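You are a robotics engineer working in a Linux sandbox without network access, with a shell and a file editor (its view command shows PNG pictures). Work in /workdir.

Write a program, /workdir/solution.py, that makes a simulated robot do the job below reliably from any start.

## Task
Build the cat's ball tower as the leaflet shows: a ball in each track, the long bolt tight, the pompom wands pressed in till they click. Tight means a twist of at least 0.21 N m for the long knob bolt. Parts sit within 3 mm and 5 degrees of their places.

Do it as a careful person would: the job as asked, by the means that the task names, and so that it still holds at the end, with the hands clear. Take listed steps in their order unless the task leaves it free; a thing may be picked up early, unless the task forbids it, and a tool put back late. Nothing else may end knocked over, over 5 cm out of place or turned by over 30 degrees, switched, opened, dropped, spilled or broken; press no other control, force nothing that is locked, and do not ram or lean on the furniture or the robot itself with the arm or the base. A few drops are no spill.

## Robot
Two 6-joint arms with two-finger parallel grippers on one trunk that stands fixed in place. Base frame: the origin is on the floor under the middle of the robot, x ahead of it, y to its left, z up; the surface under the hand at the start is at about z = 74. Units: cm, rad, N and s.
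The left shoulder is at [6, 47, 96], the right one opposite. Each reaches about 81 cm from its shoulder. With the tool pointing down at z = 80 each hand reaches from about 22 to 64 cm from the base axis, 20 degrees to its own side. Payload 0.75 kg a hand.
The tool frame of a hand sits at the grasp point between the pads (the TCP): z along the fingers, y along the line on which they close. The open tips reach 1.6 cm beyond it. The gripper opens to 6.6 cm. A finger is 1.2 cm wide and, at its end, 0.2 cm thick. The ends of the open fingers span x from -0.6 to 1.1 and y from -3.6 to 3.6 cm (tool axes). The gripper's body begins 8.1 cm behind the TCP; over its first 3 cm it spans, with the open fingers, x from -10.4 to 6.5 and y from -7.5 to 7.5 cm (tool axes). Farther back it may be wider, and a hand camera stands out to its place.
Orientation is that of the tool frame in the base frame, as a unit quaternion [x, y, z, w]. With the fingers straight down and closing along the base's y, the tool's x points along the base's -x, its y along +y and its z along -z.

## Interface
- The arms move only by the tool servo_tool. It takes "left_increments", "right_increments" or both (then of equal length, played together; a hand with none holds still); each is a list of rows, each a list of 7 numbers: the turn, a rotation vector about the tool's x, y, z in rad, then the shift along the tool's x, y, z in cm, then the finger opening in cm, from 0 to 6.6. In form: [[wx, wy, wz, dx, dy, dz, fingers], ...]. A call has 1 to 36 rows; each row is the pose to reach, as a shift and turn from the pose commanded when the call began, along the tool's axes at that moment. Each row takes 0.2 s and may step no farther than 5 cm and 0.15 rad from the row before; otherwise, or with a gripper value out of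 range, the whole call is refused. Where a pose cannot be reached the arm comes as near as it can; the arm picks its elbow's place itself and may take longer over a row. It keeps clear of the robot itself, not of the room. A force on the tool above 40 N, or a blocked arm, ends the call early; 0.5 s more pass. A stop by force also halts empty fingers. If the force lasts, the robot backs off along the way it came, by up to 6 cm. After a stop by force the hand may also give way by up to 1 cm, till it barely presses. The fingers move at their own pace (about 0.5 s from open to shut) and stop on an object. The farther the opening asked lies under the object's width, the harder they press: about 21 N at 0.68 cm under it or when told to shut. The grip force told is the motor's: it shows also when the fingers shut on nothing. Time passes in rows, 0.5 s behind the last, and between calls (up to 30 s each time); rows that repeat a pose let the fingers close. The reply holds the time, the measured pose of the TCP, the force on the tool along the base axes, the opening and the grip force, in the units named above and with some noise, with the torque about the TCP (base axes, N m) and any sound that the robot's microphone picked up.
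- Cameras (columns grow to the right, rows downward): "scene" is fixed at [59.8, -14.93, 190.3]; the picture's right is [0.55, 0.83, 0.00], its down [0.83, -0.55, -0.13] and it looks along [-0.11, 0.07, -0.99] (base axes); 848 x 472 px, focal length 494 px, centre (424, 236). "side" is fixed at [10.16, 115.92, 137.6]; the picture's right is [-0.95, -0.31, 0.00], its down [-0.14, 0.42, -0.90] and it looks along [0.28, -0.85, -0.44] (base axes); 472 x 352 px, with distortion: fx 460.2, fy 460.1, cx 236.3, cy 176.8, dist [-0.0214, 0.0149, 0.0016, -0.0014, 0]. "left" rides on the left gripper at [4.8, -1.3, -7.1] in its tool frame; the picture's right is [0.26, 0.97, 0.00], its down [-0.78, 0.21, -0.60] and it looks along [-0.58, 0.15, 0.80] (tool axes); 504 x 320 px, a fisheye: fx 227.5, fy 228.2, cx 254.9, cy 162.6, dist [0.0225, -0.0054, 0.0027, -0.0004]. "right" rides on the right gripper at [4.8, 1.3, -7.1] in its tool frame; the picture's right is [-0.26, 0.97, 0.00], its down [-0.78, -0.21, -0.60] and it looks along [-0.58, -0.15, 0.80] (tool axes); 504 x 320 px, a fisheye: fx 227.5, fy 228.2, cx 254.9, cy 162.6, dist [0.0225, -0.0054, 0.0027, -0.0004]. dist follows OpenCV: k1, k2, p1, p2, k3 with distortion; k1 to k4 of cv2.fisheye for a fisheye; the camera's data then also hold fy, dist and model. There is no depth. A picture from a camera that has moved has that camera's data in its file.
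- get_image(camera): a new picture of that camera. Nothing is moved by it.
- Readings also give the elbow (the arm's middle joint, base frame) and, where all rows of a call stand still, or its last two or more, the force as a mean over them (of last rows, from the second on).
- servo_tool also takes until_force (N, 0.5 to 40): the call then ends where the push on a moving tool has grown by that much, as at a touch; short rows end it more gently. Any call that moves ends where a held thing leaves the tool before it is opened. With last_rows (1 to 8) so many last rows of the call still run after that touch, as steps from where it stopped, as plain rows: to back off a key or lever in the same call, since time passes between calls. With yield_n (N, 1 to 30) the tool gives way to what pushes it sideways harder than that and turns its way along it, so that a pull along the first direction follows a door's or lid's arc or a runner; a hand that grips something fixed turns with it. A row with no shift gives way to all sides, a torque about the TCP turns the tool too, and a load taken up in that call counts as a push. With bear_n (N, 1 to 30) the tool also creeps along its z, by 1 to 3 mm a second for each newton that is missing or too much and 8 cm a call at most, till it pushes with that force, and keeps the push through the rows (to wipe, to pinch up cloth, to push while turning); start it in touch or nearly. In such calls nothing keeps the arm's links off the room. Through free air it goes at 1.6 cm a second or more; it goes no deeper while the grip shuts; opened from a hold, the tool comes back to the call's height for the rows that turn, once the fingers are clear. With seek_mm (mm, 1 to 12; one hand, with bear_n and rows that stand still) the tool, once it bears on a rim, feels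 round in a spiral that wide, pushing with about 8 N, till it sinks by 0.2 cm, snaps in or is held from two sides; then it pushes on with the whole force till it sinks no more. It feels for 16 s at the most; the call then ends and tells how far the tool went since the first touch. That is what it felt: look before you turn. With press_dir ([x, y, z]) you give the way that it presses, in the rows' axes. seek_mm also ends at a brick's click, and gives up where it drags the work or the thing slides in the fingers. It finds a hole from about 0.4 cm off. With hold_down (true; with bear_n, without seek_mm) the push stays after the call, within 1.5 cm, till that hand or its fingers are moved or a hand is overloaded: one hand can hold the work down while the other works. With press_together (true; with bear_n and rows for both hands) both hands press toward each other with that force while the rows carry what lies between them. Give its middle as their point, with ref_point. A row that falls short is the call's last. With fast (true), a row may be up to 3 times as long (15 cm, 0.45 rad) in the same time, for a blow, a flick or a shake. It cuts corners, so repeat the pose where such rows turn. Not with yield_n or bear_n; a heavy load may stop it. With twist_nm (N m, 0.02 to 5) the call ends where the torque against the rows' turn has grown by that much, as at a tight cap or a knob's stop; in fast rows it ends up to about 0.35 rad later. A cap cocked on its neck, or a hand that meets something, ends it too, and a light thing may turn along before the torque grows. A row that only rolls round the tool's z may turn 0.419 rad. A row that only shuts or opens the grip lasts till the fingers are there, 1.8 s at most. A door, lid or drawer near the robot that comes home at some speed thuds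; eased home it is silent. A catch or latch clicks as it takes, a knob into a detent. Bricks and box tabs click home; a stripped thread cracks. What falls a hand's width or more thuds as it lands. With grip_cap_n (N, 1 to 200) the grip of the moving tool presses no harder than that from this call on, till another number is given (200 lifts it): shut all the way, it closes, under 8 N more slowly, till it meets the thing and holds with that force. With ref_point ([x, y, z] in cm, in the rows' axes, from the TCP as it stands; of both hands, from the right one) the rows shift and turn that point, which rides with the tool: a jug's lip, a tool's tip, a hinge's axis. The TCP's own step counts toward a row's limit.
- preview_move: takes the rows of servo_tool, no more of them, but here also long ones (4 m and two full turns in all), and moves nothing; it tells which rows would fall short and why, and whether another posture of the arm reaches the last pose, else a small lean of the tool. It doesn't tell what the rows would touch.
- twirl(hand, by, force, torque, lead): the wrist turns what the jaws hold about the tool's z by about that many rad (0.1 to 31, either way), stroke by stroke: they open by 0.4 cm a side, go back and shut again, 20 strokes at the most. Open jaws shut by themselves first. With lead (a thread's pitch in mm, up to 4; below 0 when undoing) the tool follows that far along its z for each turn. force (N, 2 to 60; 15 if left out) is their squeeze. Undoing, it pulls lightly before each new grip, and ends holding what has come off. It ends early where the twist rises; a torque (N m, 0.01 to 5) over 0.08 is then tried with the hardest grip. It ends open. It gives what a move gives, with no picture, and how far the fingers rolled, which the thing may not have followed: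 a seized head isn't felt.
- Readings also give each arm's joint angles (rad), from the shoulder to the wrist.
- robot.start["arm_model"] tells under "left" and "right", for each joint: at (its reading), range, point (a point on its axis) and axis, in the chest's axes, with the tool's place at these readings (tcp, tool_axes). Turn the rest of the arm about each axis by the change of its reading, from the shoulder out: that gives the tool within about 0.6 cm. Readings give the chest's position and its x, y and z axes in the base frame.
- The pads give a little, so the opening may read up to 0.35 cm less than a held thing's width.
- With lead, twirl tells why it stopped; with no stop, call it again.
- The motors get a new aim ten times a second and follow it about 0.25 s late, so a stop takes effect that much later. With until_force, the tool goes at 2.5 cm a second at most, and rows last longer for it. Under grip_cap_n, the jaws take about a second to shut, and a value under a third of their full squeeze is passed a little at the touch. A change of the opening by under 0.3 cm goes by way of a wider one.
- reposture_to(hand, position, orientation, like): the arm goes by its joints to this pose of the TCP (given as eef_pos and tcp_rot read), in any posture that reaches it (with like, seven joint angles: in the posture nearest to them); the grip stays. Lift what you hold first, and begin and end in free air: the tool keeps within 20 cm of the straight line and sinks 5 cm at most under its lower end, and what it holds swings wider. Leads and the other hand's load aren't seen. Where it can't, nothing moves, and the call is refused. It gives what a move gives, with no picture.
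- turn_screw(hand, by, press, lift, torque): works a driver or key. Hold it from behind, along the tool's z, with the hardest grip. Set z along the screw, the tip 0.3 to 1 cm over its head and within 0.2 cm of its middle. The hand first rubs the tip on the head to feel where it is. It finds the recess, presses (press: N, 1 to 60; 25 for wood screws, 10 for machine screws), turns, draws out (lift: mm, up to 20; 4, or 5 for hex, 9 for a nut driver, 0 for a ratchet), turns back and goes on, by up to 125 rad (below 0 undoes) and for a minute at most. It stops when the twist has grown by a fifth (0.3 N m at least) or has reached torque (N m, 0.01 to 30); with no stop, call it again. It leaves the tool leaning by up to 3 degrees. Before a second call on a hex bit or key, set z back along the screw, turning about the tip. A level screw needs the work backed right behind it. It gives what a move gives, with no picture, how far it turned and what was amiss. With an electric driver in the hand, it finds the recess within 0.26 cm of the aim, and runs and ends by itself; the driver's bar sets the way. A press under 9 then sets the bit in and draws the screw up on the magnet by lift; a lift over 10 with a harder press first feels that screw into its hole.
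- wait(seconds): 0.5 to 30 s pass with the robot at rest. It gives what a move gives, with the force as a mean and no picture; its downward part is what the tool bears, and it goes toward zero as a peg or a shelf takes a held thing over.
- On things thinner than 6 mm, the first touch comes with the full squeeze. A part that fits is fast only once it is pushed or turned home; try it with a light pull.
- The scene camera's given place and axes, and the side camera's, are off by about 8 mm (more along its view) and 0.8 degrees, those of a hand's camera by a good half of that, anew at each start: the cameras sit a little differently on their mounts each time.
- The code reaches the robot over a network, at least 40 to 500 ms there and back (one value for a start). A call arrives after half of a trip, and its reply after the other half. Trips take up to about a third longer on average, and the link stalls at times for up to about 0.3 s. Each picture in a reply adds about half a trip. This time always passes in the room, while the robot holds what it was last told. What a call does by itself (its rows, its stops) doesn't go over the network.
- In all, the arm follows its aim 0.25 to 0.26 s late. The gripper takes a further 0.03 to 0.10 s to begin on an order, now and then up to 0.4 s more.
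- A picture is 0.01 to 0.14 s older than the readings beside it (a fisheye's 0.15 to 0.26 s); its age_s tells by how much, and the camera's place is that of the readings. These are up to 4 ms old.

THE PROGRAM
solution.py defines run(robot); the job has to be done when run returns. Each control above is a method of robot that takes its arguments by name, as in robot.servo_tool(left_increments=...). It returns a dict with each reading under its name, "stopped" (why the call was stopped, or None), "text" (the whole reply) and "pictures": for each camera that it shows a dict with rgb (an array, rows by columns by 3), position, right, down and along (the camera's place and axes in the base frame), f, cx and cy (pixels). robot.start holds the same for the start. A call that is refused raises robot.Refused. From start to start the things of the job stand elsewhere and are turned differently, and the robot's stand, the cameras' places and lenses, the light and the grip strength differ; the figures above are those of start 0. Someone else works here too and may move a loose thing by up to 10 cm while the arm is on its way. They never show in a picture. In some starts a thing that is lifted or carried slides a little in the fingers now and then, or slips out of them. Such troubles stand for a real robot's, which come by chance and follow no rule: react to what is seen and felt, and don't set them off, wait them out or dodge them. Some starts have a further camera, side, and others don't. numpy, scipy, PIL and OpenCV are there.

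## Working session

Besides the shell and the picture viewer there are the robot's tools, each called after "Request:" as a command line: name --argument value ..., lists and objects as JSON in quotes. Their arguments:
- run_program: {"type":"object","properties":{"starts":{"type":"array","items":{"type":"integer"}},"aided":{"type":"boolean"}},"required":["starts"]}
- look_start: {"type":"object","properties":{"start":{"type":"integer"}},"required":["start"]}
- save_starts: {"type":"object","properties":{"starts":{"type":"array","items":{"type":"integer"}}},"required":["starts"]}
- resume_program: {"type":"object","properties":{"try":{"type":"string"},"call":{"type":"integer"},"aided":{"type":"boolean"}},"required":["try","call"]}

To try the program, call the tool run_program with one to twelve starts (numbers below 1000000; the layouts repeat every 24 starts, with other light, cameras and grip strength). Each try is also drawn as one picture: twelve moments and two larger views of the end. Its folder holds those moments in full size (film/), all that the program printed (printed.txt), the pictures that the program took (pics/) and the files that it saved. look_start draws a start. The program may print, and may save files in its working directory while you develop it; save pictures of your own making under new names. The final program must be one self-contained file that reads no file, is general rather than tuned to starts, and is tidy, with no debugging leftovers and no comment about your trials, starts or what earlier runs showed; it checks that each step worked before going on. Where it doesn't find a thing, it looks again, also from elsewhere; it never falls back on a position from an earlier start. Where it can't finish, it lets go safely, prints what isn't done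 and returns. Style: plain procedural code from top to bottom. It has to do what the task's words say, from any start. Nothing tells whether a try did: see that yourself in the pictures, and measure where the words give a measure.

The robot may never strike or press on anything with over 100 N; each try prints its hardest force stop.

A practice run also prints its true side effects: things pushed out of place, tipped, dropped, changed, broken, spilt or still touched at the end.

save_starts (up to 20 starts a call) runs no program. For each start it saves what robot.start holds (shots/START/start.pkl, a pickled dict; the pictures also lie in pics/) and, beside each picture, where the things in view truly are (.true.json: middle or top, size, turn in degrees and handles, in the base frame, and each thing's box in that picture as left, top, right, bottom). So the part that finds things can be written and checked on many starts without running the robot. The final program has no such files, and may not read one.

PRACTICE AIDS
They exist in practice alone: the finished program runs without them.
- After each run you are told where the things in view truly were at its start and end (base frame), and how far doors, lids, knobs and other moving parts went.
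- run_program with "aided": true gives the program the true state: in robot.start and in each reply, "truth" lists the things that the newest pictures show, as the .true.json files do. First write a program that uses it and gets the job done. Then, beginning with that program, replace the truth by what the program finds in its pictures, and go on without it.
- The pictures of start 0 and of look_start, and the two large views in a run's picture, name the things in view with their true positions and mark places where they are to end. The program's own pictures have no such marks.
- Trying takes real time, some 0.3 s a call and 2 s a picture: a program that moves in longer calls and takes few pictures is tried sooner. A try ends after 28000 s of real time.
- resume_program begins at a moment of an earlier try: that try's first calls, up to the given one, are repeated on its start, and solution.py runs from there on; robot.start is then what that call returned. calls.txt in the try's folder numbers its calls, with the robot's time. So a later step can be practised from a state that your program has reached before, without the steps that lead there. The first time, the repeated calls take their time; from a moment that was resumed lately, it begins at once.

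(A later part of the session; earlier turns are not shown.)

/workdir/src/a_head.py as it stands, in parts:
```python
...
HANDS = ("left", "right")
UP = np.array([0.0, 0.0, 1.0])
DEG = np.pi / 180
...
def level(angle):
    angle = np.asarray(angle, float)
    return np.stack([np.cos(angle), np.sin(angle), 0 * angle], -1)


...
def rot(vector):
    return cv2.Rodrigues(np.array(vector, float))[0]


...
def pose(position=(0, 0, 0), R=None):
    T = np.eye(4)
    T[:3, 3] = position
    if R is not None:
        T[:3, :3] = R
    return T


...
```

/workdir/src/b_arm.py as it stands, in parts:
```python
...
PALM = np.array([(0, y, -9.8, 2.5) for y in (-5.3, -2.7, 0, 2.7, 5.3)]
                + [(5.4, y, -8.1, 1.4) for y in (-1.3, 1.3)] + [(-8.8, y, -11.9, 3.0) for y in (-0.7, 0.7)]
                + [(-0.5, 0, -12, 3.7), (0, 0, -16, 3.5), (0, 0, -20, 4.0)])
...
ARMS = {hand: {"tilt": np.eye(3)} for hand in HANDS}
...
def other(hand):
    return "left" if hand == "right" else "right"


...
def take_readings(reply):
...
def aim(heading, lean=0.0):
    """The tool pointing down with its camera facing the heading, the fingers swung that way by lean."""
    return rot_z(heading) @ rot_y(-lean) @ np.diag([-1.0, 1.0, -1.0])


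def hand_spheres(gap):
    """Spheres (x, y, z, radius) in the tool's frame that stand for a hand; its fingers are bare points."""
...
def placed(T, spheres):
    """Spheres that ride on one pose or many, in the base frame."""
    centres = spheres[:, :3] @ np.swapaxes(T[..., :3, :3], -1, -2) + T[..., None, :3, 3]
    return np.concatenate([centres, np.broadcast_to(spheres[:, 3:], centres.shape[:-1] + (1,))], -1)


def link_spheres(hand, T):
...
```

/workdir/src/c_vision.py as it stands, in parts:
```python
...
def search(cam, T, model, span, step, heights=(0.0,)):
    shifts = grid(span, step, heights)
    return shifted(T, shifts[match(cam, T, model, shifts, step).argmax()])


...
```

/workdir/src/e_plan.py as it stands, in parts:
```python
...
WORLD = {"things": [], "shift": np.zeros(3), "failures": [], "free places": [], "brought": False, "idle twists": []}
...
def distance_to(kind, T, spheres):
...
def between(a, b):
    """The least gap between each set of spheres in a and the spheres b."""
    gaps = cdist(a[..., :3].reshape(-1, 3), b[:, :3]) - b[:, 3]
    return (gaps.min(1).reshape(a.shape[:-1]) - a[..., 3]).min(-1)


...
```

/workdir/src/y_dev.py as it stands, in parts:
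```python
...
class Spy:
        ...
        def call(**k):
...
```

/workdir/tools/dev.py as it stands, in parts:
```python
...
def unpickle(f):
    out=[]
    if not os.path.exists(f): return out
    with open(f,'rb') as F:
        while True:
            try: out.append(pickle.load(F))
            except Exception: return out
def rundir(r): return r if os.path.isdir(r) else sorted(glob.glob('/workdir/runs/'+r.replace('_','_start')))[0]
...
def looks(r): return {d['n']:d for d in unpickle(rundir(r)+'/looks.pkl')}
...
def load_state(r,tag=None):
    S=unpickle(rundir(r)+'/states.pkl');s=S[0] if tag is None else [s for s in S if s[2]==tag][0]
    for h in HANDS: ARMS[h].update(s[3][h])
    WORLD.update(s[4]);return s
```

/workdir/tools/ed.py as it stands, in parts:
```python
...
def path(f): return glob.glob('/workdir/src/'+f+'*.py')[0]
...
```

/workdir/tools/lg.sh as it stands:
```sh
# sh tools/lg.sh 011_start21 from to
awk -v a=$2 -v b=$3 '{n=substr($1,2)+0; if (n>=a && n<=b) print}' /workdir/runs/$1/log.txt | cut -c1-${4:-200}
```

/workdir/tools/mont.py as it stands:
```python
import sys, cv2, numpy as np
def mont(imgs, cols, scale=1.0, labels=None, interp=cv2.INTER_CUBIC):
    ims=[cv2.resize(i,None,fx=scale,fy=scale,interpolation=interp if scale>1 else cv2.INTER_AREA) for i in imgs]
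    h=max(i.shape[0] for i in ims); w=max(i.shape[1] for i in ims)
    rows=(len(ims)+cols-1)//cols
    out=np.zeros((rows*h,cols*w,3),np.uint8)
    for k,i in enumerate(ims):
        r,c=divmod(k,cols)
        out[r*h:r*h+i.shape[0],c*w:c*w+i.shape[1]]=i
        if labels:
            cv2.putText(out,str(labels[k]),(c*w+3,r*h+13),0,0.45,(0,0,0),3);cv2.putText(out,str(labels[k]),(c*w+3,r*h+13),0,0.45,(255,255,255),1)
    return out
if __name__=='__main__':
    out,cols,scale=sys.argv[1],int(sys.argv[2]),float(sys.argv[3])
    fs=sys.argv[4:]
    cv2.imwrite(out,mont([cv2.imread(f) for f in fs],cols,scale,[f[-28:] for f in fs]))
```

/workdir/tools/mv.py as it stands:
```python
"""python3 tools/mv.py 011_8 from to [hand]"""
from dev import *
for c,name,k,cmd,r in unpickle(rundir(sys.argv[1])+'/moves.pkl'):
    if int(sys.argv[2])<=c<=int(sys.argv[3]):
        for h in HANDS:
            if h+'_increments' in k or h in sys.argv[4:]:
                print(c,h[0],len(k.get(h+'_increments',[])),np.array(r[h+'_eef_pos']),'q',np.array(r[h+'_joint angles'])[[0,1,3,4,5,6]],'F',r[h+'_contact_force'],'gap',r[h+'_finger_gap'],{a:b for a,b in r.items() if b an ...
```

View /workdir/v/a.png

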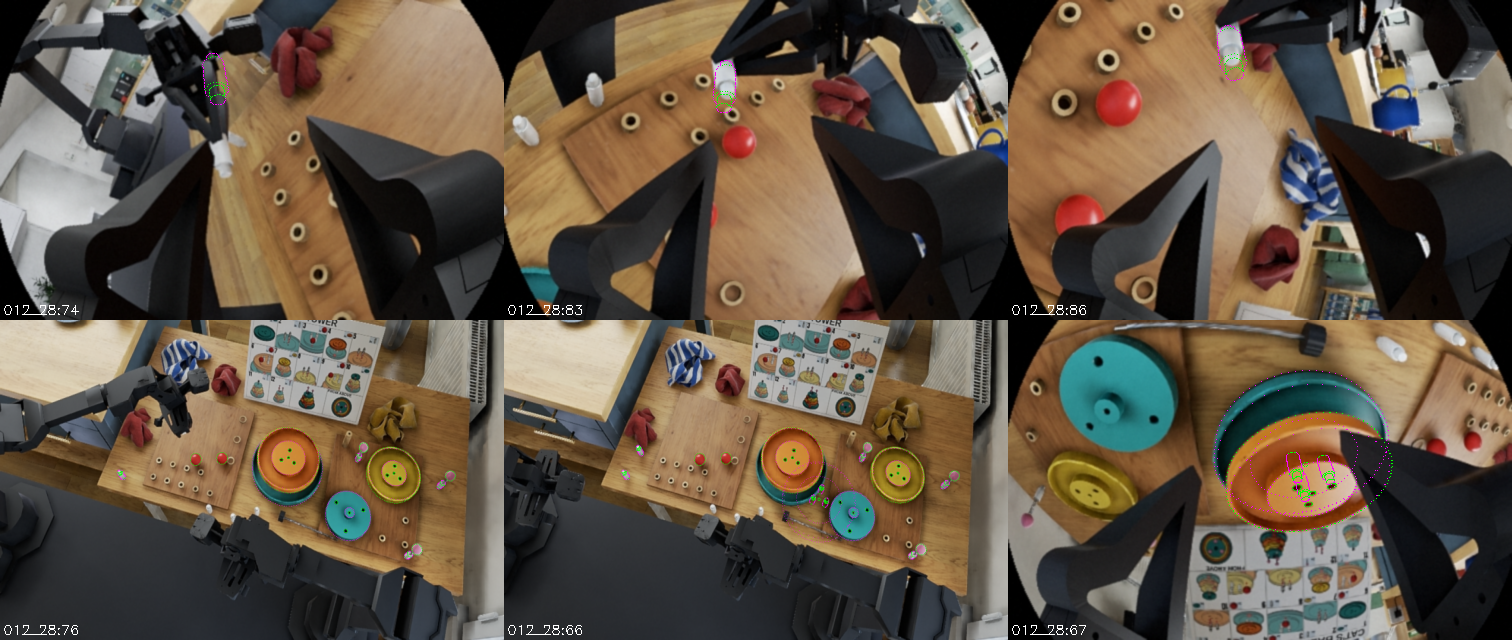

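```bash
cd /workdir; cat tools/dev.py | head -60; cat > tools/t.py <<'E'
from dev import *
M=unpickle(rundir('012_28')+'/moves.pkl')
for c,name,k,cmd,r in M:
    if c in (272,275,308,310,317,319):
        print(c,r['left_eef_pos'],r['right_eef_pos'],r['right_joint angles'],[(t['name'],t['centre']) for t in r.get('truth') or [] if 'post' in t['name'] and t['centre'][2]>80])
L=looks('012_28')
for n in (74,83,86): print(n,L[n]['T'][:3,3],L[n]['tool'][:3,3],L[n]['tool'][:3,2])
E
python3 tools/t.py; grep -h -B1 -A6 "meeting" runs/012_start*/log.txt | grep -A1 "look" | grep "fit post" | cut -c1-130 | awk 'NR%2==0' | head -50
```

```text
import sys; sys.path.insert(0,'/workdir/tools')
import pickle,glob,os,json,time
for f in sorted(glob.glob('/workdir/src/[a-w]_*.py')): exec(compile(open(f).read(),f,'exec'))
from mont import mont
np.set_printoptions(precision=2,suppress=True,linewidth=200)
def draw(cam,items,s=1.0,mask=True,text=None):
    im=np.clip(cam['rgb'][...,::-1],0,255).astype(np.uint8).copy()
    if mask:
        e=cv2.morphologyEx((cam['free']>.5).astype(np.uint8),cv2.MORPH_GRADIENT,np.ones((2,2),np.uint8))>0; im[e]=(255,80,0)
    im=cv2.resize(im,None,fx=s,fy=s,interpolation=cv2.INTER_CUBIC)
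    for T,model in items:
        for e in edges_for(cam,T,model):
            for u in project(cam,apply(T,e[0])):
                if np.abs(u).max()<3000: cv2.circle(im,tuple(np.round((u+.5)*s-.5).astype(int)),int(s>1.9),(255,0,255) if e[3] in('white','teal','bright') else (0,255,0),-1)
    if text: cv2.putText(im,text,(3,im.shape[0]-6),0,.45,(255,255,255),1)
    return im
def unpickle(f):
    out=[]
    if not os.path.exists(f): return out
    with open(f,'rb') as F:
        while True:
            try: out.append(pickle.load(F))
            except Exception: return out
def rundir(r): return r if os.path.isdir(r) else sorted(glob.glob('/workdir/runs/'+r.replace('_','_start')))[0]
def recam(d):
    raw=cv2.imdecode(d['png'],1);cam=dict(d,raw=raw,rgb=cv2.GaussianBlur(raw[...,::-1].astype(np.float32),(0,0),.6),cues={})
    cam['free']=np.ones(raw.shape[:2],np.float32)
    if 'tool' in d: cover_fingers(cam,d['tool'],d['gap'])
    return cam
def looks(r): return {d['n']:d for d in unpickle(rundir(r)+'/looks.pkl')}
ARMS['left']['shoulder']=np.array([6.01,46.99,96.01]);ARMS['right']['shoulder']=np.array([6.01,-47.01,96.01])
def note(*a,**k): pass
keep_fit=keep_look=note_part=note
def set_built(b):
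    WORLD['things']=[];WORLD['tower']=np.eye(4)
    for k,p in b: add_to_tower(k,p)
def frames(r):
    """per look: (n, look dict, list of fits, log text after it)"""
    import re
    L=looks(r);F=unpickle(rundir(r)+'/fits.pkl');parts=re.split(r'\] look (\d+) ',open(rundir(r)+'/log.txt').read());txt=dict(zip(map(int,parts[1::2]),parts[2::2]))
    return [(n,L[n],[f[1:] for f in F if f[0]==n],txt.get(n,'')) for n in L]
def load_state(r,tag=None):
    S=unpickle(rundir(r)+'/states.pkl');s=S[0] if tag is None else [s for s in S if s[2]==tag][0]
    for h in HANDS: ARMS[h].update(s[3][h])
    WORLD.update(s[4]);return s
272 [35.27, 13.37, 86.8] [8.72, -24.0, 106.27] [1.539, -0.374, 0.0, 1.944, -0.099, 1.649, 0.099] [('tower post', [33.6, 11.1, 85.6])]
275 [35.17, 13.46, 86.64] [35.55, 3.14, 87.98] [0.822, 0.632, 0.0, 1.777, 2.04, 0.771, 1.173] [('tower post', [33.5, 11.2, 85.4])]
308 [35.79, 2.88, 85.54] [9.13, -24.19, 106.16] [1.517, -0.365, 0.0, 1.943, -0.096, 1.66, 0.089] [('tower post', [35.6, 1.4, 84.4])]
310 [35.73, 2.87, 85.56] [40.28, -4.52, 87.84] [0.588, 0.763, 0.0, 1.306, 1.033, 1.264, 0.291] [('tower post', [35.5, 1.5, 84.4])]
317 [41.24, 10.45, 85.2] [9.1, -24.07, 106.11] [1.515, -0.368, 0.0, 1.946, -0.091, 1.651, 0.08] [('tower post', [41.2, 9.0, 84.1])]
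319 [41.21, 10.52, 85.24] [41.81, 1.86, 87.34] [0.74, 0.67, 0.0, 1.595, 1.667, 0.646, -0.49] [('tower post', [41.2, 9.1, 84.2])]
74 [39.3  -2.82 93.17] [35.55  3.14 87.98] [ 0.01  0.97 -0.24]
83 [39.92 -9.68 94.9 ] [40.28 -4.52 87.84] [-0.47  0.75 -0.47]
86 [36.65 -3.62 91.81] [41.81  1.86 87.34] [ 0.04  0.92 -0.39]
[314 476s]   fit post q 0.76 [41.9  11.15 87.17] axis [ 0.09  0.98 -0.19] [ 0.04 -0.09 -0.   -0.52 -0.11 -0.85]
[429 674s]   fit post q 0.94 [36.15 14.16 92.49] axis [0.25 0.94 0.23] [ 0.01 -0.1  -0.06 -0.16  0.31 -1.1 ]
[487 788s]   fit post q 0.63 [36.01 -0.09 86.37] axis [ 0.79  0.61 -0.  ] [ 0.68  1.13  0.55  2.28 -2.97  6.17]
[536 883s]   fit post q 0.62 [39.01  1.43 83.56] axis [ 0.93  0.29 -0.2 ] [ 0.84  0.75  0.46  0.92 -0.81  6.93]
[588 971s]   fit post q 0.61 [33.62 11.88 87.81] axis [0.06 0.92 0.4 ] [-0.21  0.69  0.11  3.51 -1.58  6.88]
[246 437s]   fit post q 0.41 [46.96 13.19 90.85] axis [0.21 0.96 0.18] [-0.44  5.42  0.88  2.7  -0.25 -4.39]
[258 476s]   fit post q 0.36 [38.09  1.5  85.79] axis [ 0.82  0.57 -0.09] [-2.61  0.54 -0.96 -0.13  0.15 -0.58]
[306 566s]   fit post q 0.85 [43.56 -1.86 83.2 ] axis [ 0.03  0.33 -0.94] [-1.13 -0.47 -1.16  0.65  0.7   0.59]
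[439 789s]   fit post q 0.7 [45.52 11.88 88.46] axis [ 0.1   0.99 -0.03] [-1.44 -0.17 -0.62  3.06 -0.31  0.17]
[492 880s]   fit post q 0.77 [38.56  9.61 85.54] axis [ 0.19  0.98 -0.01] [-1.72 -0.51 -0.94  2.06 -0.4  -2.55]
[547 982s]   fit post q 0.66 [41.32  9.87 89.08] axis [0.18 0.98 0.1 ] [-1.59 -0.09 -1.5   0.16 -0.   -0.49]
[309 468s]   fit post q 0.9 [36.23  1.49 84.86] axis [-0.81  0.57 -0.1 ] [ 0.05 -0.12 -0.06 -0.32 -0.24  1.12]
[318 493s]   fit post q 0.92 [41.57  9.12 84.41] axis [-0.47  0.84 -0.27] [-0.01  0.04 -0.01  0.39  0.18 -0.13]
[346 550s]   fit post q 0.72 [ 41.83 -11.    89.25] axis [-0.9   0.19 -0.4 ] [ 0.03 -0.01 -0.01 -0.02 -0.23 -0.06]
[391 620s]   fit post q 0.94 [35.27 14.73 88.02] axis [0.11 0.92 0.38] [-0.09 -0.08 -0.01 -0.76  0.16 -0.15]
[415 684s]   fit post q 0.27 [ 26.85 -12.28  89.4 ] axis [0.31 0.95 0.1 ] [-2.53 -1.16  1.95  0.79 -0.34  1.83]
[485 696s]   fit post q 0.7 [32.79  2.35 87.91] axis [ 0.23  0.97 -0.04] [-1.29 -0.01 -0.04 -1.04  0.24  0.09]
[535 781s]   fit post q 0.67 [38.31 12.17 86.59] axis [0.23 0.97 0.05] [-1.23  0.26 -0.43  0.13  0.05 -3.33]
[582 863s]   fit post q 0.6 [37.46 11.43 85.34] axis [ 0.14  0.99 -0.04] [-1.07 -0.09 -0.12 -2.81  0.38 -1.2 ]
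[285 442s]   fit post q 0.71 [36.87 13.47 85.28] axis [-0.02  0.99  0.12] [-2.51  0.83 -1.29  2.65 -0.29  6.68]
[487 779s]   fit post q 0.65 [33.02 10.48 87.4 ] axis [0.05 1.   0.01] [-2.35  0.68 -2.16  2.23 -0.12  4.18]
[589 908s]   fit post q 0.81 [33.12 -2.84 82.52] axis [-0.42  0.32 -0.85] [-1.26 -0.13 -1.28  2.5   2.62 -0.55]
[714 923s]   fit post q 0.99 [43.08 11.29 88.83] axis [0.   0.95 0.3 ] [-0.11  0.06  0.03  0.05 -0.29  0.9 ]
[768 1009s]   fit post q 0.74 [42.02  1.39 93.15] axis [0.15 0.84 0.52] [-0.43  0.58  0.48  3.64 -1.14  1.75]
[493 880s]   fit post q 0.73 [43.71 11.79 95.48] axis [-0.43  0.88 -0.2 ] [ 0.   -0.   -0.01 -0.01 -0.12 -0.48]
[300 464s]   fit post q 0.75 [44.26  2.12 85.53] axis [-0.63  0.51 -0.58] [-0.01 -0.03 -0.02 -0.11 -0.16 -0.02]
[351 544s]   fit post q 0.88 [45.35  2.03 84.36] axis [-0.48  0.6  -0.64] [ 0.    0.01 -0.02 -0.45  0.56  0.84]
[460 732s]   fit post q 0.77 [45.4   4.82 85.31] axis [ 1.    0.   -0.06] [-0.01 -0.06 -0.04  0.15 -2.18  2.25]
[495 817s]   fit post q 0.87 [35.59 -1.23 97.87] axis [-0.32  0.76 -0.56] [-0.    0.02  0.    0.13  0.29  0.33]
[508 848s]   fit post q 0.68 [47.34  3.82 88.37] axis [ 0.13  0.29 -0.95] [ 0.   -0.03  0.   -0.25  0.77  0.19]
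[556 927s]   fit post q 0.57 [42.86 14.35 89.59] axis [-0.28  0.94 -0.22] [-0.12 -0.24 -0.03 -1.32  0.03  1.86]
```

```bash
cd /workdir; cat > tools/t.py <<'E'
from dev import *
for s in range(24):
    st=pickle.load(open(f'/workdir/shots/{s}/start.pkl','rb'));eye=np.array(st['pictures']['scene']['position'])
    tr=json.load(open(glob.glob(f'/workdir/shots/{s}/pics/*scene*.true.json')[0]))
    tr=tr if isinstance(tr,list) else tr.get('things',tr)
    parts=[t for t in tr if any(k in t['name'] for k in('post','ball','wand','bolt','track','roof'))]
    xmin=min(t['centre'][0] for t in parts);b=[t for t in tr if t['name']=='ball tower base'][0]['centre']
    out=[]
    for w in (82,98,113):
        m=[]
        for h in HANDS:
            side=1 if h=='right' else -1
            T=pose(ARMS[h]['shoulder']+23.2*level(w*DEG*side)+10*UP,aim(w*DEG*side))
            S=np.vstack([placed(T,PALM),link_spheres(h,T)])
            k=(eye[2]-75)/(eye[2]-S[:,2]);m.append((eye[0]+(S[:,0]+S[:,3]+1-eye[0])*k).max())
        out.append(np.round(m))
    print(s,eye,'base',b[:2],'xmin',xmin,*out)
E
python3 tools/t.py; grep -h "route" runs/01[12]_*/log.txt | awk '{print int($NF)}' | sort -n | uniq -c
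```

```text
0 [ 59.8  -14.93 190.3 ] base [52.5, -6.0] xmin 30.8 [1. 1.] [1. 1.] [1. 1.]
1 [ 67.86  -7.27 187.05] base [52.5, -1.0] xmin 30.6 [-2. -2.] [-2. -2.] [-2. -2.]
2 [ 16.36 -31.36 190.8 ] base [48.3, -15.6] xmin 27.7 [19. 19.] [10. 10.] [12. 12.]
3 [ 19.77  -7.4  193.49] base [52.5, -21.0] xmin 30.8 [17. 17.] [9. 9.] [10. 10.]
4 [ 10.86   9.03 187.89] base [46.3, -26.7] xmin 25.6 [22. 22.] [13. 13.] [17. 17.]
5 [ -1.17 -29.93 192.74] base [50.0, -11.0] xmin 27.1 [28. 28.] [22. 22.] [25. 25.]
6 [ 60.6  -24.65 193.35] base [52.1, -20.5] xmin 30.5 [1. 1.] [1. 1.] [1. 1.]
7 [ 77.19 -11.41 192.85] base [52.5, -1.0] xmin 30.8 [-3. -3.] [-3. -3.] [-3. -3.]
8 [ -2.84 -11.6  189.24] base [52.5, -11.0] xmin 30.8 [30. 30.] [24. 24.] [27. 27.]
9 [  9.32 -26.64 187.71] base [52.5, -21.0] xmin 31.0 [23. 23.] [15. 15.] [18. 18.]
10 [  1.92 -47.97 186.72] base [47.5, -26.0] xmin 26.5 [27. 27.] [21. 21.] [24. 24.]
11 [ 36.63  -9.07 193.71] base [52.5, -26.0] xmin 30.8 [8. 8.] [6. 6.] [6. 6.]
12 [-11.56 -27.56 214.69] base [52.5, -11.0] xmin 30.5 [30. 30.] [26. 26.] [29. 29.]
13 [ 12.75 -24.28 190.57] base [46.7, -26.2] xmin 27.2 [21. 21.] [12. 12.] [15. 15.]
14 [ 21.1  -37.99 188.01] base [52.5, -11.0] xmin 30.5 [16. 16.] [9. 9.] [9. 9.]
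15 [ 14.08 -36.89 191.65] base [47.5, -16.0] xmin 24.9 [20. 20.] [11. 11.] [14. 14.]
16 [ 52.38 -27.43 193.4 ] base [57.5, -16.0] xmin 35.7 [2. 2.] [2. 2.] [2. 2.]
17 [ 17.78 -29.74 194.09] base [47.5, -21.0] xmin 27.5 [18. 18.] [10. 10.] [11. 11.]
18 [  1.   -22.25 185.13] base [52.5, -26.0] xmin 30.8 [28. 28.] [22. 22.] [25. 25.]
19 [ 17.41  -9.4  189.26] base [47.5, -6.0] xmin 27.7 [18. 18.] [10. 10.] [11. 11.]
20 [ 20.27  -2.04 195.96] base [52.5, -1.0] xmin 31.5 [17. 17.] [9. 9.] [9. 9.]
21 [ 68.55 -28.52 191.81] base [52.5, -16.0] xmin 31.1 [-1. -1.] [-1. -1.] [-1. -1.]
22 [  8.71  -0.13 182.59] base [52.5, -21.0] xmin 30.4 [24. 24.] [15. 15.] [19. 19.]
23 [ 11.71 -22.33 190.67] base [47.5, -16.0] xmin 27.8 [21. 21.] [13. 13.] [16. 16.]
     80 -13
     14 -12
     10 -11
      2 -10
     49 -9
     23 -8
     16 -7
     17 -6
     60 -5
    101 -4
     29 -3
     35 -2
     52 -1
    340 0
     75 1
     37 2
     32 3
      9 4
      5 5
      4 6
      1 9
```

```bash
cd /workdir; cat > tools/t.py <<'E'
import glob,re
for f in sorted(glob.glob('/workdir/runs/012_*/log.txt')):
    L=[l.rstrip() for l in open(f) if not re.search(r'trim|tilt|fit |look|grip|survey',l)]
    last=-9
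    for i,l in enumerate(L):
        if 'STATE 15' in l: break
        if 'route' in l and float(l.split()[-1])>2 and i>last+3:
            last=i;j=i
            while 'route' in L[j]: j+=1
            k=i
            while 'route' in L[k]: k-=1
            print(f[-10:-8],L[k][:52],'|',' '.join(x.split()[3][0]+x.split()[-1] for x in L[k+1:j]),'|',L[j][:75])
E
python3 tools/t.py
```

```text
24 [88 137s] pick post right [32.03 15.74 76.78] 2.55 l | r3.14 r2.91 | [96 156s] gap post 1.43
25 [15 38s] pick post right [32.55  7.88 76.77] 2.4 lea | r2.41 r2.23 | [25 58s] gap post 1.44
25 [113 167s] pick post right [35.21 16.57 76.83] 4.18  | r2.67 r2.52 | [123 189s] gap post 1.44
25 [657 926s] meeting 7.05 [38.73 17.1  92.64] | r2.4 r2.28 | [668 946s] gap post 1.44
26 [386 598s] placing 0.04 | l2.45 l2.16 | [388 610s] view [-18.35  11.06  25.62]
26 [411 634s] STATE 10 | l2.09 l2.09 | [414 645s] pick post left [35.19 35.19 76.8 ] 6.13 lean 12.0 z 1.1
26 [427 666s] meeting 5.8 [36.37 14.27 92.63] | r1.97 r2.03 | [440 693s] gap post 1.46
26 [655 1077s] placing 0.35 | r0.44 l5.08 l4.66 | [657 1089s] view [-23.84   1.62  29.22]
27 [15 44s] pick post right [30.17  9.33 76.74] 1.35 le | r2.29 r2.1 | [24 65s] gap post 1.44
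27 [248 440s] TROUBLE the post has gone from under the  | r5.18 r5.18 | [254 460s] placing inf
28 [88 138s] pick post right [33.06 15.02 76.76] 3.11 l | r2.56 r2.36 | [97 155s] gap post 1.44
28 [271 384s] meeting 5.32 [34.86 11.31 86.29] | r2.53 r2.24 | [278 403s] TROUBLE the post has gone from under the hand
28 [278 403s] TROUBLE the post has gone from under the  | l2.42 l2.42 r6.43 r6.43 | [282 415s]   !! servo_tool {'stopped': 'stopped in row 7 (right hand): the 
28 [282 415s] TROUBLE the arm was stopped on its way | r3.12 r3.12 | [288 429s] set down post 0.9
28 [311 473s] TROUBLE the right hand does not see the p | r3.65 r3.65 | [316 485s] meeting 4.73 [41.87  9.16 84.5 ]
28 [322 501s] TROUBLE the post has gone from under the  | l0.48 r5.08 r5.08 | [327 512s] set down post 0.61
28 [389 612s] meeting 5.96 [35.79 14.83 88.28] | r3.3 r3.36 | [396 632s] TROUBLE the post has gone from under the hand
28 [396 632s] TROUBLE the post has gone from under the  | r6.66 r6.66 | [401 646s]   !! servo_tool {'stopped': 'stopped in row 7 (right hand): the 
28 [401 646s] TROUBLE the arm was stopped on its way | r4.61 r4.61 | [406 655s]   !! servo_tool {'stopped': 'stopped in row 6 (right hand): the 
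28 [406 655s] TROUBLE the arm was stopped on its way | r2.28 r2.28 | [411 667s] placing inf
34 [154 184s] pick post right [26.44  4.71 76.79] 1.59  | r3.3 r3.09 | [165 205s] gap post 1.43
34 [192 237s] pick post right [27.64 12.63 76.76] 1.7 l | r3.68 r3.41 | [201 256s] gap post 1.43
34 [441 618s] placing 0.06 | l4.22 l4.05 | [443 630s] view [-25.81  10.42  28.13]
34 [467 653s] STATE 10 | l3.89 l3.89 | [470 663s] pick post left [36.46 23.25 76.72] 6.11 lean 12.0 z 1.1
34 [677 1026s]   !! servo_tool {'hardest press of base, | l3.59 l3.46 | [678 1031s]   !! servo_tool {'left hand out of reach, approached as far as 
34 [678 1031s] TROUBLE the arm was stopped on its way | l3.11 l3.11 | [679 1036s]   !! servo_tool {'hardest press of base, trunk or arm so far': 
34 [682 1044s]   !! servo_tool {'hardest press of base, | l2.67 l3.21 | [683 1051s]   !! servo_tool {'hardest press of base, trunk or arm so far': 
37 [49 89s] pick post right [27.55  1.23 76.78] 1.68 le | r2.05 r2.05 | [59 108s] gap post 1.42
37 [168 272s] placing 0.0 | l2.02 l1.76 | [170 280s] view [-7.5  21.21 23.6 ]
37 [383 602s] placing 0.03 | r0.44 l3.43 l3.54 | [385 615s] view [-15.1   16.44  22.63]
37 [410 638s] STATE 10 | l3.39 l3.39 | [413 648s] pick post right [30.93 19.08 76.78] 5.73 lean 38.0 z 0.8
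37 [413 648s] pick post right [30.93 19.08 76.78] 5.73  | r3.11 r3.74 | [426 670s] gap post 1.44
40 [848 1138s] placing 0.38 | l2.46 l1.97 | [850 1150s] view [-8.54 21.23 29.51]
43 [17 42s] pick post right [28.88 12.08 76.73] 1.29 le | r3.56 r3.37 | [28 68s] gap post 1.47
43 [89 164s] pick post right [27.9   3.07 76.75] 1.49 l | r3.09 r3.01 | [98 184s] gap post 1.47
43 [221 386s] pick post left [32.16 -6.34 76.74] 1.61 l | l2.92 l2.72 | [229 406s] gap post 1.47
43 [491 876s] meeting 7.61 [43.86 11.56 95.45] | r4.16 r4.11 | [504 898s] gap post 1.45
44 [69 122s] pick post right [32.44 10.7  76.73] 1.33 l | r3.27 r3.23 | [77 142s] gap post 1.46
47 [609 1012s] meeting 6.34 [39.31 17.68 90.62] | r2.99 r2.77 | [623 1040s] gap post 1.45
47 [687 1142s] placing 0.4 | l3.01 l2.58 | [689 1153s] view [-20.11   8.72  29.82]
```

```bash
cd /workdir; cat > tools/room.py <<'E'
"""python3 tools/room.py run:state:call[-call] ... : tightest spots along the commanded rows"""
from dev import *
for a in sys.argv[1:]:
    r_,tag,cs=a.split(':');cs=[int(x) for x in cs.split('-')];s=load_state(r_,int(tag));ALL=list(WORLD['things'])
    prev=None
    for c,name,k,cmd,r in unpickle(rundir(r_)+'/moves.pkl'):
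        if cs[0]<=c<=cs[-1]:
            take_readings(prev)
            for h in HANDS:
                if h+'_increments' in k:
                    T=np.array([cmd[h]@pose(x[3:6],rot(x[:3])) for x in k[h+'_increments']])
                    out=[]
                    for part,S in (('fing',placed(T,hand_spheres(6.6)[:-len(PALM)])),('palm',placed(T,PALM)),('link',link_spheres(h,T))):
                        for t in ALL:
                            if t['state']!='held':
                                d=distance_to(t['kind'],t['T'],S);out.append((round(d.min(),1),part,t['kind']+t['state'][0],int(d.argmin())))
                        o=ARMS[other(h)]
                        d=between(S,np.vstack([placed(o['tool'],hand_spheres(o['gap'])),link_spheres(other(h),o['tool'])]));out.append((round(d.min(),1),part,'arm',int(d.argmin())))
                    print(r_,c,h,len(T),T[0,:3,3],T[-1,:3,3],'top',T[:,2,3].max().round(),[' '.join(map(str,x)) for x in sorted(out)[:3]])
        prev=r
E
python3 tools/room.py 012_24:2:89 012_34:2:193 012_43:0:18 012_34:9:441-443 012_34:10:468 012_26:14:656-657 012_43:12:493-496 012_34:14:676-683 012_28:5:280-286; sh tools/lg.sh 012_start34 674 684 330 | grep -v -E "trim|tilt"
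```

```text
012_24 89 right 24 [  9.1  -24.16 106.65] [30.48 10.19 84.64] top 120.0 ['1.1 palm trunkf 8', '1.5 fing trunkf 7', '6.6 fing postl 22']
012_34 193 right 23 [  8.78 -23.64 106.95] [26.68  9.23 87.23] top 120.0 ['0.6 palm trunkf 8', '1.2 fing trunkf 7', '7.3 link trunkf 10']
012_43 18 right 23 [  9.18 -23.7  106.83] [27.93  8.31 86.36] top 120.0 ['0.3 palm trunkf 8', '1.2 fing trunkf 7', '6.3 link trunkf 10']
012_34 442 right 18 [ 52.56 -53.21  84.48] [ 48.18 -18.02  96.36] top 96.0 ['5.1 fing tubef 0', '5.2 fing wandl 0', '6.5 fing narrowl 0']
012_34 443 left 27 [  9.12  23.73 107.  ] [ 29.35 -17.14  97.19] top 120.0 ['-0.6 palm trunkf 8', '-0.4 fing trunkf 9', '4.8 fing arm 19']
012_34 468 left 27 [ 29.32 -17.37  99.38] [  8.88  23.71 106.69] top 121.0 ['-0.4 fing trunkf 14', '-0.1 palm trunkf 15', '3.3 fing arm 3']
012_26 656 right 23 [ 36.72 -37.49  86.08] [ 48.37 -16.44 106.73] top 110.0 ['6.2 fing wandl 0', '6.6 fing wandl 0', '6.8 fing roofl 0']
012_26 657 left 25 [  8.85  23.63 106.96] [ 31.57 -13.84 104.16] top 120.0 ['0.9 palm trunkf 9', '1.7 fing trunkf 9', '5.2 fing arm 20']
012_43 494 right 19 [  8.12 -22.58 106.15] [ 46.09   4.13 100.1 ] top 106.0 ['-2.1 fing arm 14', '0.9 palm arm 11', '1.7 fing trunkf 5']
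012_43 496 right 6 [45.78  4.72 99.23] [45.52  8.3  98.33] top 99.0 ['0.4 fing arm 4', '1.0 palm arm 4', '4.1 fing postb 1']
012_34 677 right 16 [ 35.87 -49.31  85.29] [ 48.16 -27.48 103.06] top 103.0 ['5.8 fing roofl 0', '7.5 fing wandl 0', '9.1 fing postb 10']
012_34 678 left 23 [  9.94  24.15 107.46] [ 35.36 -15.48 100.28] top 120.0 ['1.1 palm trunkf 7', '1.7 fing trunkf 8', '7.9 fing arm 18']
012_34 679 left 21 [ 33.47 -13.42 114.79] [  9.63  24.64 107.  ] top 122.0 ['2.2 fing trunkf 9', '2.3 palm trunkf 10', '10.7 link trunkf 7']
012_34 680 right 13 [ 47.76 -28.45 104.22] [ 40.02 -54.77  98.7 ] top 104.0 ['11.6 fing postb 2', '11.8 fing postb 1', '12.0 fing postb 0']
012_34 682 right 14 [ 40.87 -54.19  98.64] [ 47.8  -26.6  103.36] top 103.0 ['10.8 fing postb 8', '10.8 fing postb 9', '11.0 fing postb 10']
012_34 683 left 24 [  9.66  24.16 107.19] [ 35.57 -15.54 102.14] top 120.0 ['1.3 palm trunkf 8', '2.3 fing trunkf 8', '6.5 link trunkf 12']
012_28 280 right 7 [34.93  8.04 91.26] [35.11  4.39 91.44] top 91.0 ['3.8 fing arm 0', '9.0 fing balll 0', '9.6 fing balll 5']
012_28 281 left 30 [35.44 13.51 88.09] [ 39.39   2.91 100.84] top 106.0 ['1.7 fing arm 28', '5.5 fing postl 0', '6.1 palm postl 0']
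012_28 282 right 31 [35.25  4.61 93.8 ] [ 10.02 -25.51 105.63] top 106.0 ['-1.1 fing arm 6', '-1.1 fing trunkf 17', '0.2 palm arm 4']
012_28 283 right 2 [31.26  4.29 96.56] [31.26  4.29 96.56] top 97.0 ['1.1 palm arm 0', '1.6 fing arm 0', '12.5 palm widel 0']
012_28 284 right 7 [31.77  3.47 97.91] [32.45 -0.04 98.44] top 98.0 ['1.1 fing arm 0', '1.1 palm arm 0', '11.0 palm widel 5']
012_28 285 left 7 [ 39.1    2.14 101.18] [ 39.04   2.14 104.8 ] top 105.0 ['2.1 fing arm 0', '5.4 palm arm 0', '16.9 link arm 0']
012_28 286 left 8 [ 39.15   2.12 105.12] [ 40.41   3.33 100.1 ] top 106.0 ['1.9 fing arm 6', '5.3 palm arm 6', '16.8 link arm 6']
[674 1020s]   !! servo_tool {'hardest press of base, trunk or arm so far': '38 N'}
[674 1020s] gap roof 2.92
[675 1022s]   !! servo_tool {'hardest press of base, trunk or arm so far': '38 N'}
[676 1022s] look 178 right
[676 1022s]   fit roof q 0.9 [ 35.53 -48.77  81.94] axis [ 0.01 -0.    1.  ] [ 0.06 -0.03  0.06  0.03 -0.38 -0.25]
[676 1022s]   grip [-0.03 -0.    0.73] [ 0.01  0.   -1.  ]
[676 1022s] placing 0.39
[676 1022s] route right 119 0.54
[677 1026s]   !! servo_tool {'hardest press of base, trunk or arm so far': '38 N'}
[677 1026s] route left 119 3.59
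[677 1026s] route left 119 3.46
[678 1031s]   !! servo_tool {'left hand out of reach, approached as far as the arm can': 'row 17 (row 17: the arm is stretched; short by 1.2 cm and 0.0 rad)', 'hardest press of base, trunk or arm so far': '38 N'}
[678 1031s] TROUBLE the arm was stopped on its way
[678 1031s] route left 119 3.11
[678 1031s] route left 119 3.11
[679 1036s]   !! servo_tool {'hardest press of base, trunk or arm so far': '38 N'}
[680 1039s]   !! servo_tool {'hardest press of base, trunk or arm so far': '38 N'}
[681 1039s] look 179 scene
[681 1039s]   fit tower q 0.89 [ 47.24 -25.99  77.09] axis [-0.   -0.02  1.  ] 
[681 1039s] survey {'base': [], 'wide': [], 'narrow': [], 'roof': [67], 'ball': [], 'wand': [93, 85, 78], 'bolt': [76], 'post': []} 0
[681 1039s] placing 0.39
[682 1044s]   !! servo_tool {'hardest press of base, trunk or arm so far': '38 N'}
[682 1044s] route left 119 2.67
[682 1044s] route left 119 3.21
[683 1051s]   !! servo_tool {'hardest press of base, trunk or arm so far': '38 N'}
[683 1051s] view [-20.38  11.42  27.66]
[684 1051s] look 180 left
[684 1051s]   fit tower q 0.73 [ 47.08 -26.09  76.74] axis [ 0.01 -0.    1.  ] [-0.16 -0.1  -0.06  0.27  0.67 -1.36]
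```

```bash
cd /workdir; for x in 34:591 34:593 24:421 26:466 26:488 26:508 43:432 47:283 47:470 28:401; do s=${x%:*}; c=${x#*:}; echo "== $x"; sh tools/lg.sh 012_start$s $((c-3)) $c 420 | grep -v -E "trim|tilt|look|grip|TROUBLE the arm|survey" | sed -e 's/(the readings are.*back.*)//' -e 's/the force on the tool passed its limit/FORCE/' -e 's/approached as far as the arm can//' | tail -3 | cut -c1-260; done; grep -l "hardest press" runs/*/log.txt
```

```text
== 34:591
[589 871s] gap post 1.43
[591 874s]   !! servo_tool {'stopped': 'stopped in row 5 (left hand): the arm was blocked (forearm on something outside); the commanded pose is now the measured one', 'the left forearm leant on something, up to 40 N': '', 'hardest press of base, trunk or arm s
== 34:593
[591 874s]   !! servo_tool {'stopped': 'stopped in row 5 (left hand): the arm was blocked (forearm on something outside); the commanded pose is now the measured one', 'the left forearm leant on something, up to 40 N': '', 'hardest press of base, trunk or arm s
[592 875s]   !! servo_tool {'hardest press of base, trunk or arm so far': '38 N'}
[593 877s]   !! servo_tool {'stopped': 'stopped in row 5 (left hand): the arm was blocked; the commanded pose is now the measured one', 'the left forearm leant on something, up to 31 N': '', 'hardest press of base, trunk or arm so far': '38 N'}
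== 24:421
[420 592s]   fit tower q 0.96 [52.66 -6.2  76.61] axis [0.01 0.01 1.  ] 
[420 592s] pick post left [42.2  42.54 76.82] 4.15 lean 45.0 z 0.8 
[421 600s]   !! servo_tool {'stopped': 'stopped in row 19 (left hand): FORCE at 40 N (the readings are from after the stop); the commanded pose is now the measured one'}
== 26:466
[465 733s]   fit tower q 0.85 [ 47.69 -15.62  77.65] axis [0.   0.01 1.  ] 
[465 733s] pick post left [32.55 40.25 76.81] 5.78 lean 45.0 z 0.8 
[466 741s]   !! servo_tool {'stopped': 'stopped in row 20 (left hand): FORCE at 40 N (the readings are from after the stop); the commanded pose is now the measured one'}
== 26:488
[485 783s]   fit post q 0.83 [35.33 -1.22 85.82] axis [ 0.85  0.52 -0.07] [ 0.04 -0.02 -0.02  0.26 -0.39  0.24]
[487 788s]   fit post q 0.63 [36.01 -0.09 86.37] axis [ 0.79  0.61 -0.  ] [ 0.68  1.13  0.55  2.28 -2.97  6.17]
[488 790s]   !! servo_tool {'right hand out of reach, ': "row 2 (row 2: the arm would meet the robot's body; short by 0.3 cm and 0.017 rad)"}
== 26:508
[506 834s]   fit post q 0.78 [37.1  21.99 75.71] axis [-1.   -0.03  0.06] [ 0.19 -0.1   0.02 -0.02  0.56  0.08]
[508 838s]   !! servo_tool {'stopped': 'stopped in row 4 (left hand): FORCE at 40 N (the readings are from after the stop); the commanded pose is now the measured one'}
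== 43:432
[431 751s] route right 119 1.03
[431 751s] route right 119 0.93
[432 756s]   !! servo_tool {'right hand out of reach, ': "row 19 (row 19: the arm would meet the robot's body; short by 1.2 cm and 0.0 rad)"}
== 47:283
[282 424s]   fit tower q 0.86 [ 47.67 -15.42  77.22] axis [0.02 0.   1.  ] 
[282 424s] pick post left [38.2  39.38 76.73] 5.29 lean 45.0 z 0.8 
[283 432s]   !! servo_tool {'stopped': 'stopped in row 19 (left hand): FORCE at 40 N (the readings are from after the stop); the commanded pose is now the measured one'}
== 47:470
[467 750s] meeting 4.58 [38.75 -0.29 86.33]
[469 762s]   fit post q 0.9 [38.97  0.15 85.77] axis [-0.52 -0.04 -0.85] [-0.06 -0.02 -0.16 -0.67 -1.11  0.45]
[470 765s]   !! servo_tool {'right hand out of reach, ': 'row 14 (row 14: the arm is stretched; short by 0.9 cm and 0.0 rad)'}
== 28:401
[400 644s] route right 119 6.66
[400 644s] route right 119 6.66
[401 646s]   !! servo_tool {'stopped': 'stopped in row 7 (right hand): FORCE at 40 N (the readings are from after the stop) (hand on the other arm); the commanded pose is now the measured one'}
runs/012_start34/log.txt
```

```bash
cd /workdir; python3 tools/mv.py 012_24 421 421;python3 tools/mv.py 012_26 466 466; python3 tools/mv.py 012_47 283 283; python3 tools/mv.py 012_34 590 593;python3 tools/mv.py 012_26 507 508; python3 tools/mv.py 012_26 486 488;python3 tools/mv.py 012_43 432 432;python3 tools/mv.py 012_47 470 470; python3 tools/room.py 012_24:10:421 012_26:11:466 012_47:7:283 012_34:13:591; ls runs/012_start34/film; ls shots/10/pics shots/0/pics shots/2/pics shots/23/pics; python3 - <<'E'
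import cv2,sys,glob
sys.path.insert(0,'tools');from mont import mont
ims=[cv2.imread(glob.glob(f'shots/{s}/pics/*scene.png')[0]) for s in (0,2,23,10)]
cv2.imwrite('v/a.png',mont(ims,2))
E
```

```text
421 l 19 [45.76 45.21 86.68] q [-0.23  0.64  1.49  0.57  1.61 -2.51] F [3.9, -0.3, 2.0] gap 6.6 {'stopped': 'stopped in row 19 (left hand): the force on the tool passed its limit at 40 N (the readings are from after the stop); the commanded pose is now the measured one'}
466 l 20 [34.78 42.97 86.4 ] q [-0.27  0.32  2.09  0.63  1.33 -2.72] F [-2.6, 0.1, 4.1] gap 6.51 {'stopped': 'stopped in row 20 (left hand): the force on the tool passed its limit at 40 N (the readings are from after the stop); the commanded pose is now the measured one'}
283 l 19 [41.09 43.44 87.  ] q [-0.25  0.44  1.84  0.66  1.41 -2.49] F [4.3, 1.4, 0.4] gap 6.6 {'stopped': 'stopped in row 19 (left hand): the force on the tool passed its limit at 40 N (the readings are from after the stop); the commanded pose is now the measured one'}
590 l 2 [39.11 13.58 85.49] q [ 0.39  0.67  2.04  1.86  1.27 -0.18] F [-0.2, -1.3, 0.1] gap 2.53 {}
591 l 7 [37.39 14.14 86.15] q [ 0.38  0.65  2.07  1.8   1.31 -0.18] F [-1.7, -0.4, 2.0] gap 2.53 {'stopped': 'stopped in row 5 (left hand): the arm was blocked (forearm on something outside); the commanded pose is now the measured one'}
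592 l 2 [37.56 14.14 86.04] q [ 0.38  0.65  2.07  1.81  1.3  -0.18] F [-0.6, -0.8, 0.8] gap 3.33 {}
593 l 7 [36.92 15.57 86.31] q [ 0.35  0.63  2.09  1.73  1.33 -0.18] F [-0.2, 1.9, 1.0] gap 3.33 {'stopped': 'stopped in row 5 (left hand): the arm was blocked; the commanded pose is now the measured one'}
507 l 4 [38.57 22.11 77.44] q [ 0.66  0.53  1.85 -0.01  0.77  0.7 ] F [-19.8, 14.2, 29.4] gap 4.08 {}
508 l 4 [38.57 21.97 77.46] q [ 0.66  0.53  1.84 -0.01  0.78  0.7 ] F [-1.3, 1.0, 0.0] gap 4.4 {'stopped': 'stopped in row 4 (left hand): the force on the tool passed its limit at 40 N (the readings are from after the stop); the commanded pose is now the measured one'}
486 r 22 [29.94 -5.57 88.63] q [ 1.26  0.33  2.23 -2.22  0.67 -0.17] F [-0.2, 1.7, 3.0] gap 4.43 {}
488 r 9 [30.36 -5.29 88.39] q [ 1.24  0.34  2.21 -2.25  0.66 -0.16] F [-4.3, -8.0, 3.2] gap 4.43 {}
432 r 21 [31.85  5.12 87.84] q [ 1.32  0.61  1.75 -1.89  0.68 -0.21] F [-2.4, -6.4, 3.7] gap 4.39 {}
470 r 21 [ 39.42  -4.92 110.66] q [ 0.7   0.81  0.24  0.61  1.96 -0.08] F [-4.2, -2.8, -1.1] gap 4.43 {}
012_24 421 left 19 [  9.59  23.5  105.43] [45.02 49.12 83.42] top 105.0 ['4.2 palm trunkf 0', '6.0 fing postl 15', '6.7 fing postl 14']
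012_26 466 left 20 [  9.66  23.64 105.37] [33.57 46.57 82.8 ] top 105.0 ['4.6 fing postl 15', '5.4 palm trunkf 0', '7.9 fing postl 12']
012_47 283 left 19 [  9.6   23.29 105.62] [40.35 46.78 84.11] top 106.0 ['5.3 palm trunkf 0', '6.2 fing postl 14', '9.5 fing postl 13']
012_34 591 left 7 [39.07 14.16 86.16] [39.01 18.67 86.95] top 87.0 ['2.2 fing arm 0', '10.3 palm arm 0', '20.4 link arm 0']
00_0s.png
01_64s.png
02_135s.png
03_251s.png
04_413s.png
05_538s.png
06_600s.png
07_787s.png
08_968s.png
09_1082s.png
10_1187s.png
11_1267s.png
shots/0/pics:
000_left.json
000_left.png
000_left.true.json
000_right.json
000_right.png
000_right.true.json
000_scene.json
000_scene.png
000_scene.true.json
000_side.json
000_side.png
000_side.true.json

shots/10/pics:
000_left.json
000_left.png
000_left.true.json
000_right.json
000_right.png
000_right.true.json
000_scene.json
000_scene.png
000_scene.true.json
000_side.json
000_side.png
000_side.true.json

shots/2/pics:
000_left.json
000_left.png
000_left.true.json
000_right.json
000_right.png
000_right.true.json
000_scene.json
000_scene.png
000_scene.true.json
000_side.json
000_side.png
000_side.true.json

shots/23/pics:
000_left.json
000_left.png
000_left.true.json
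000_right.json
000_right.png
000_right.true.json
000_scene.json
000_scene.png
000_scene.true.json
000_side.json
000_side.png
000_side.true.json
```

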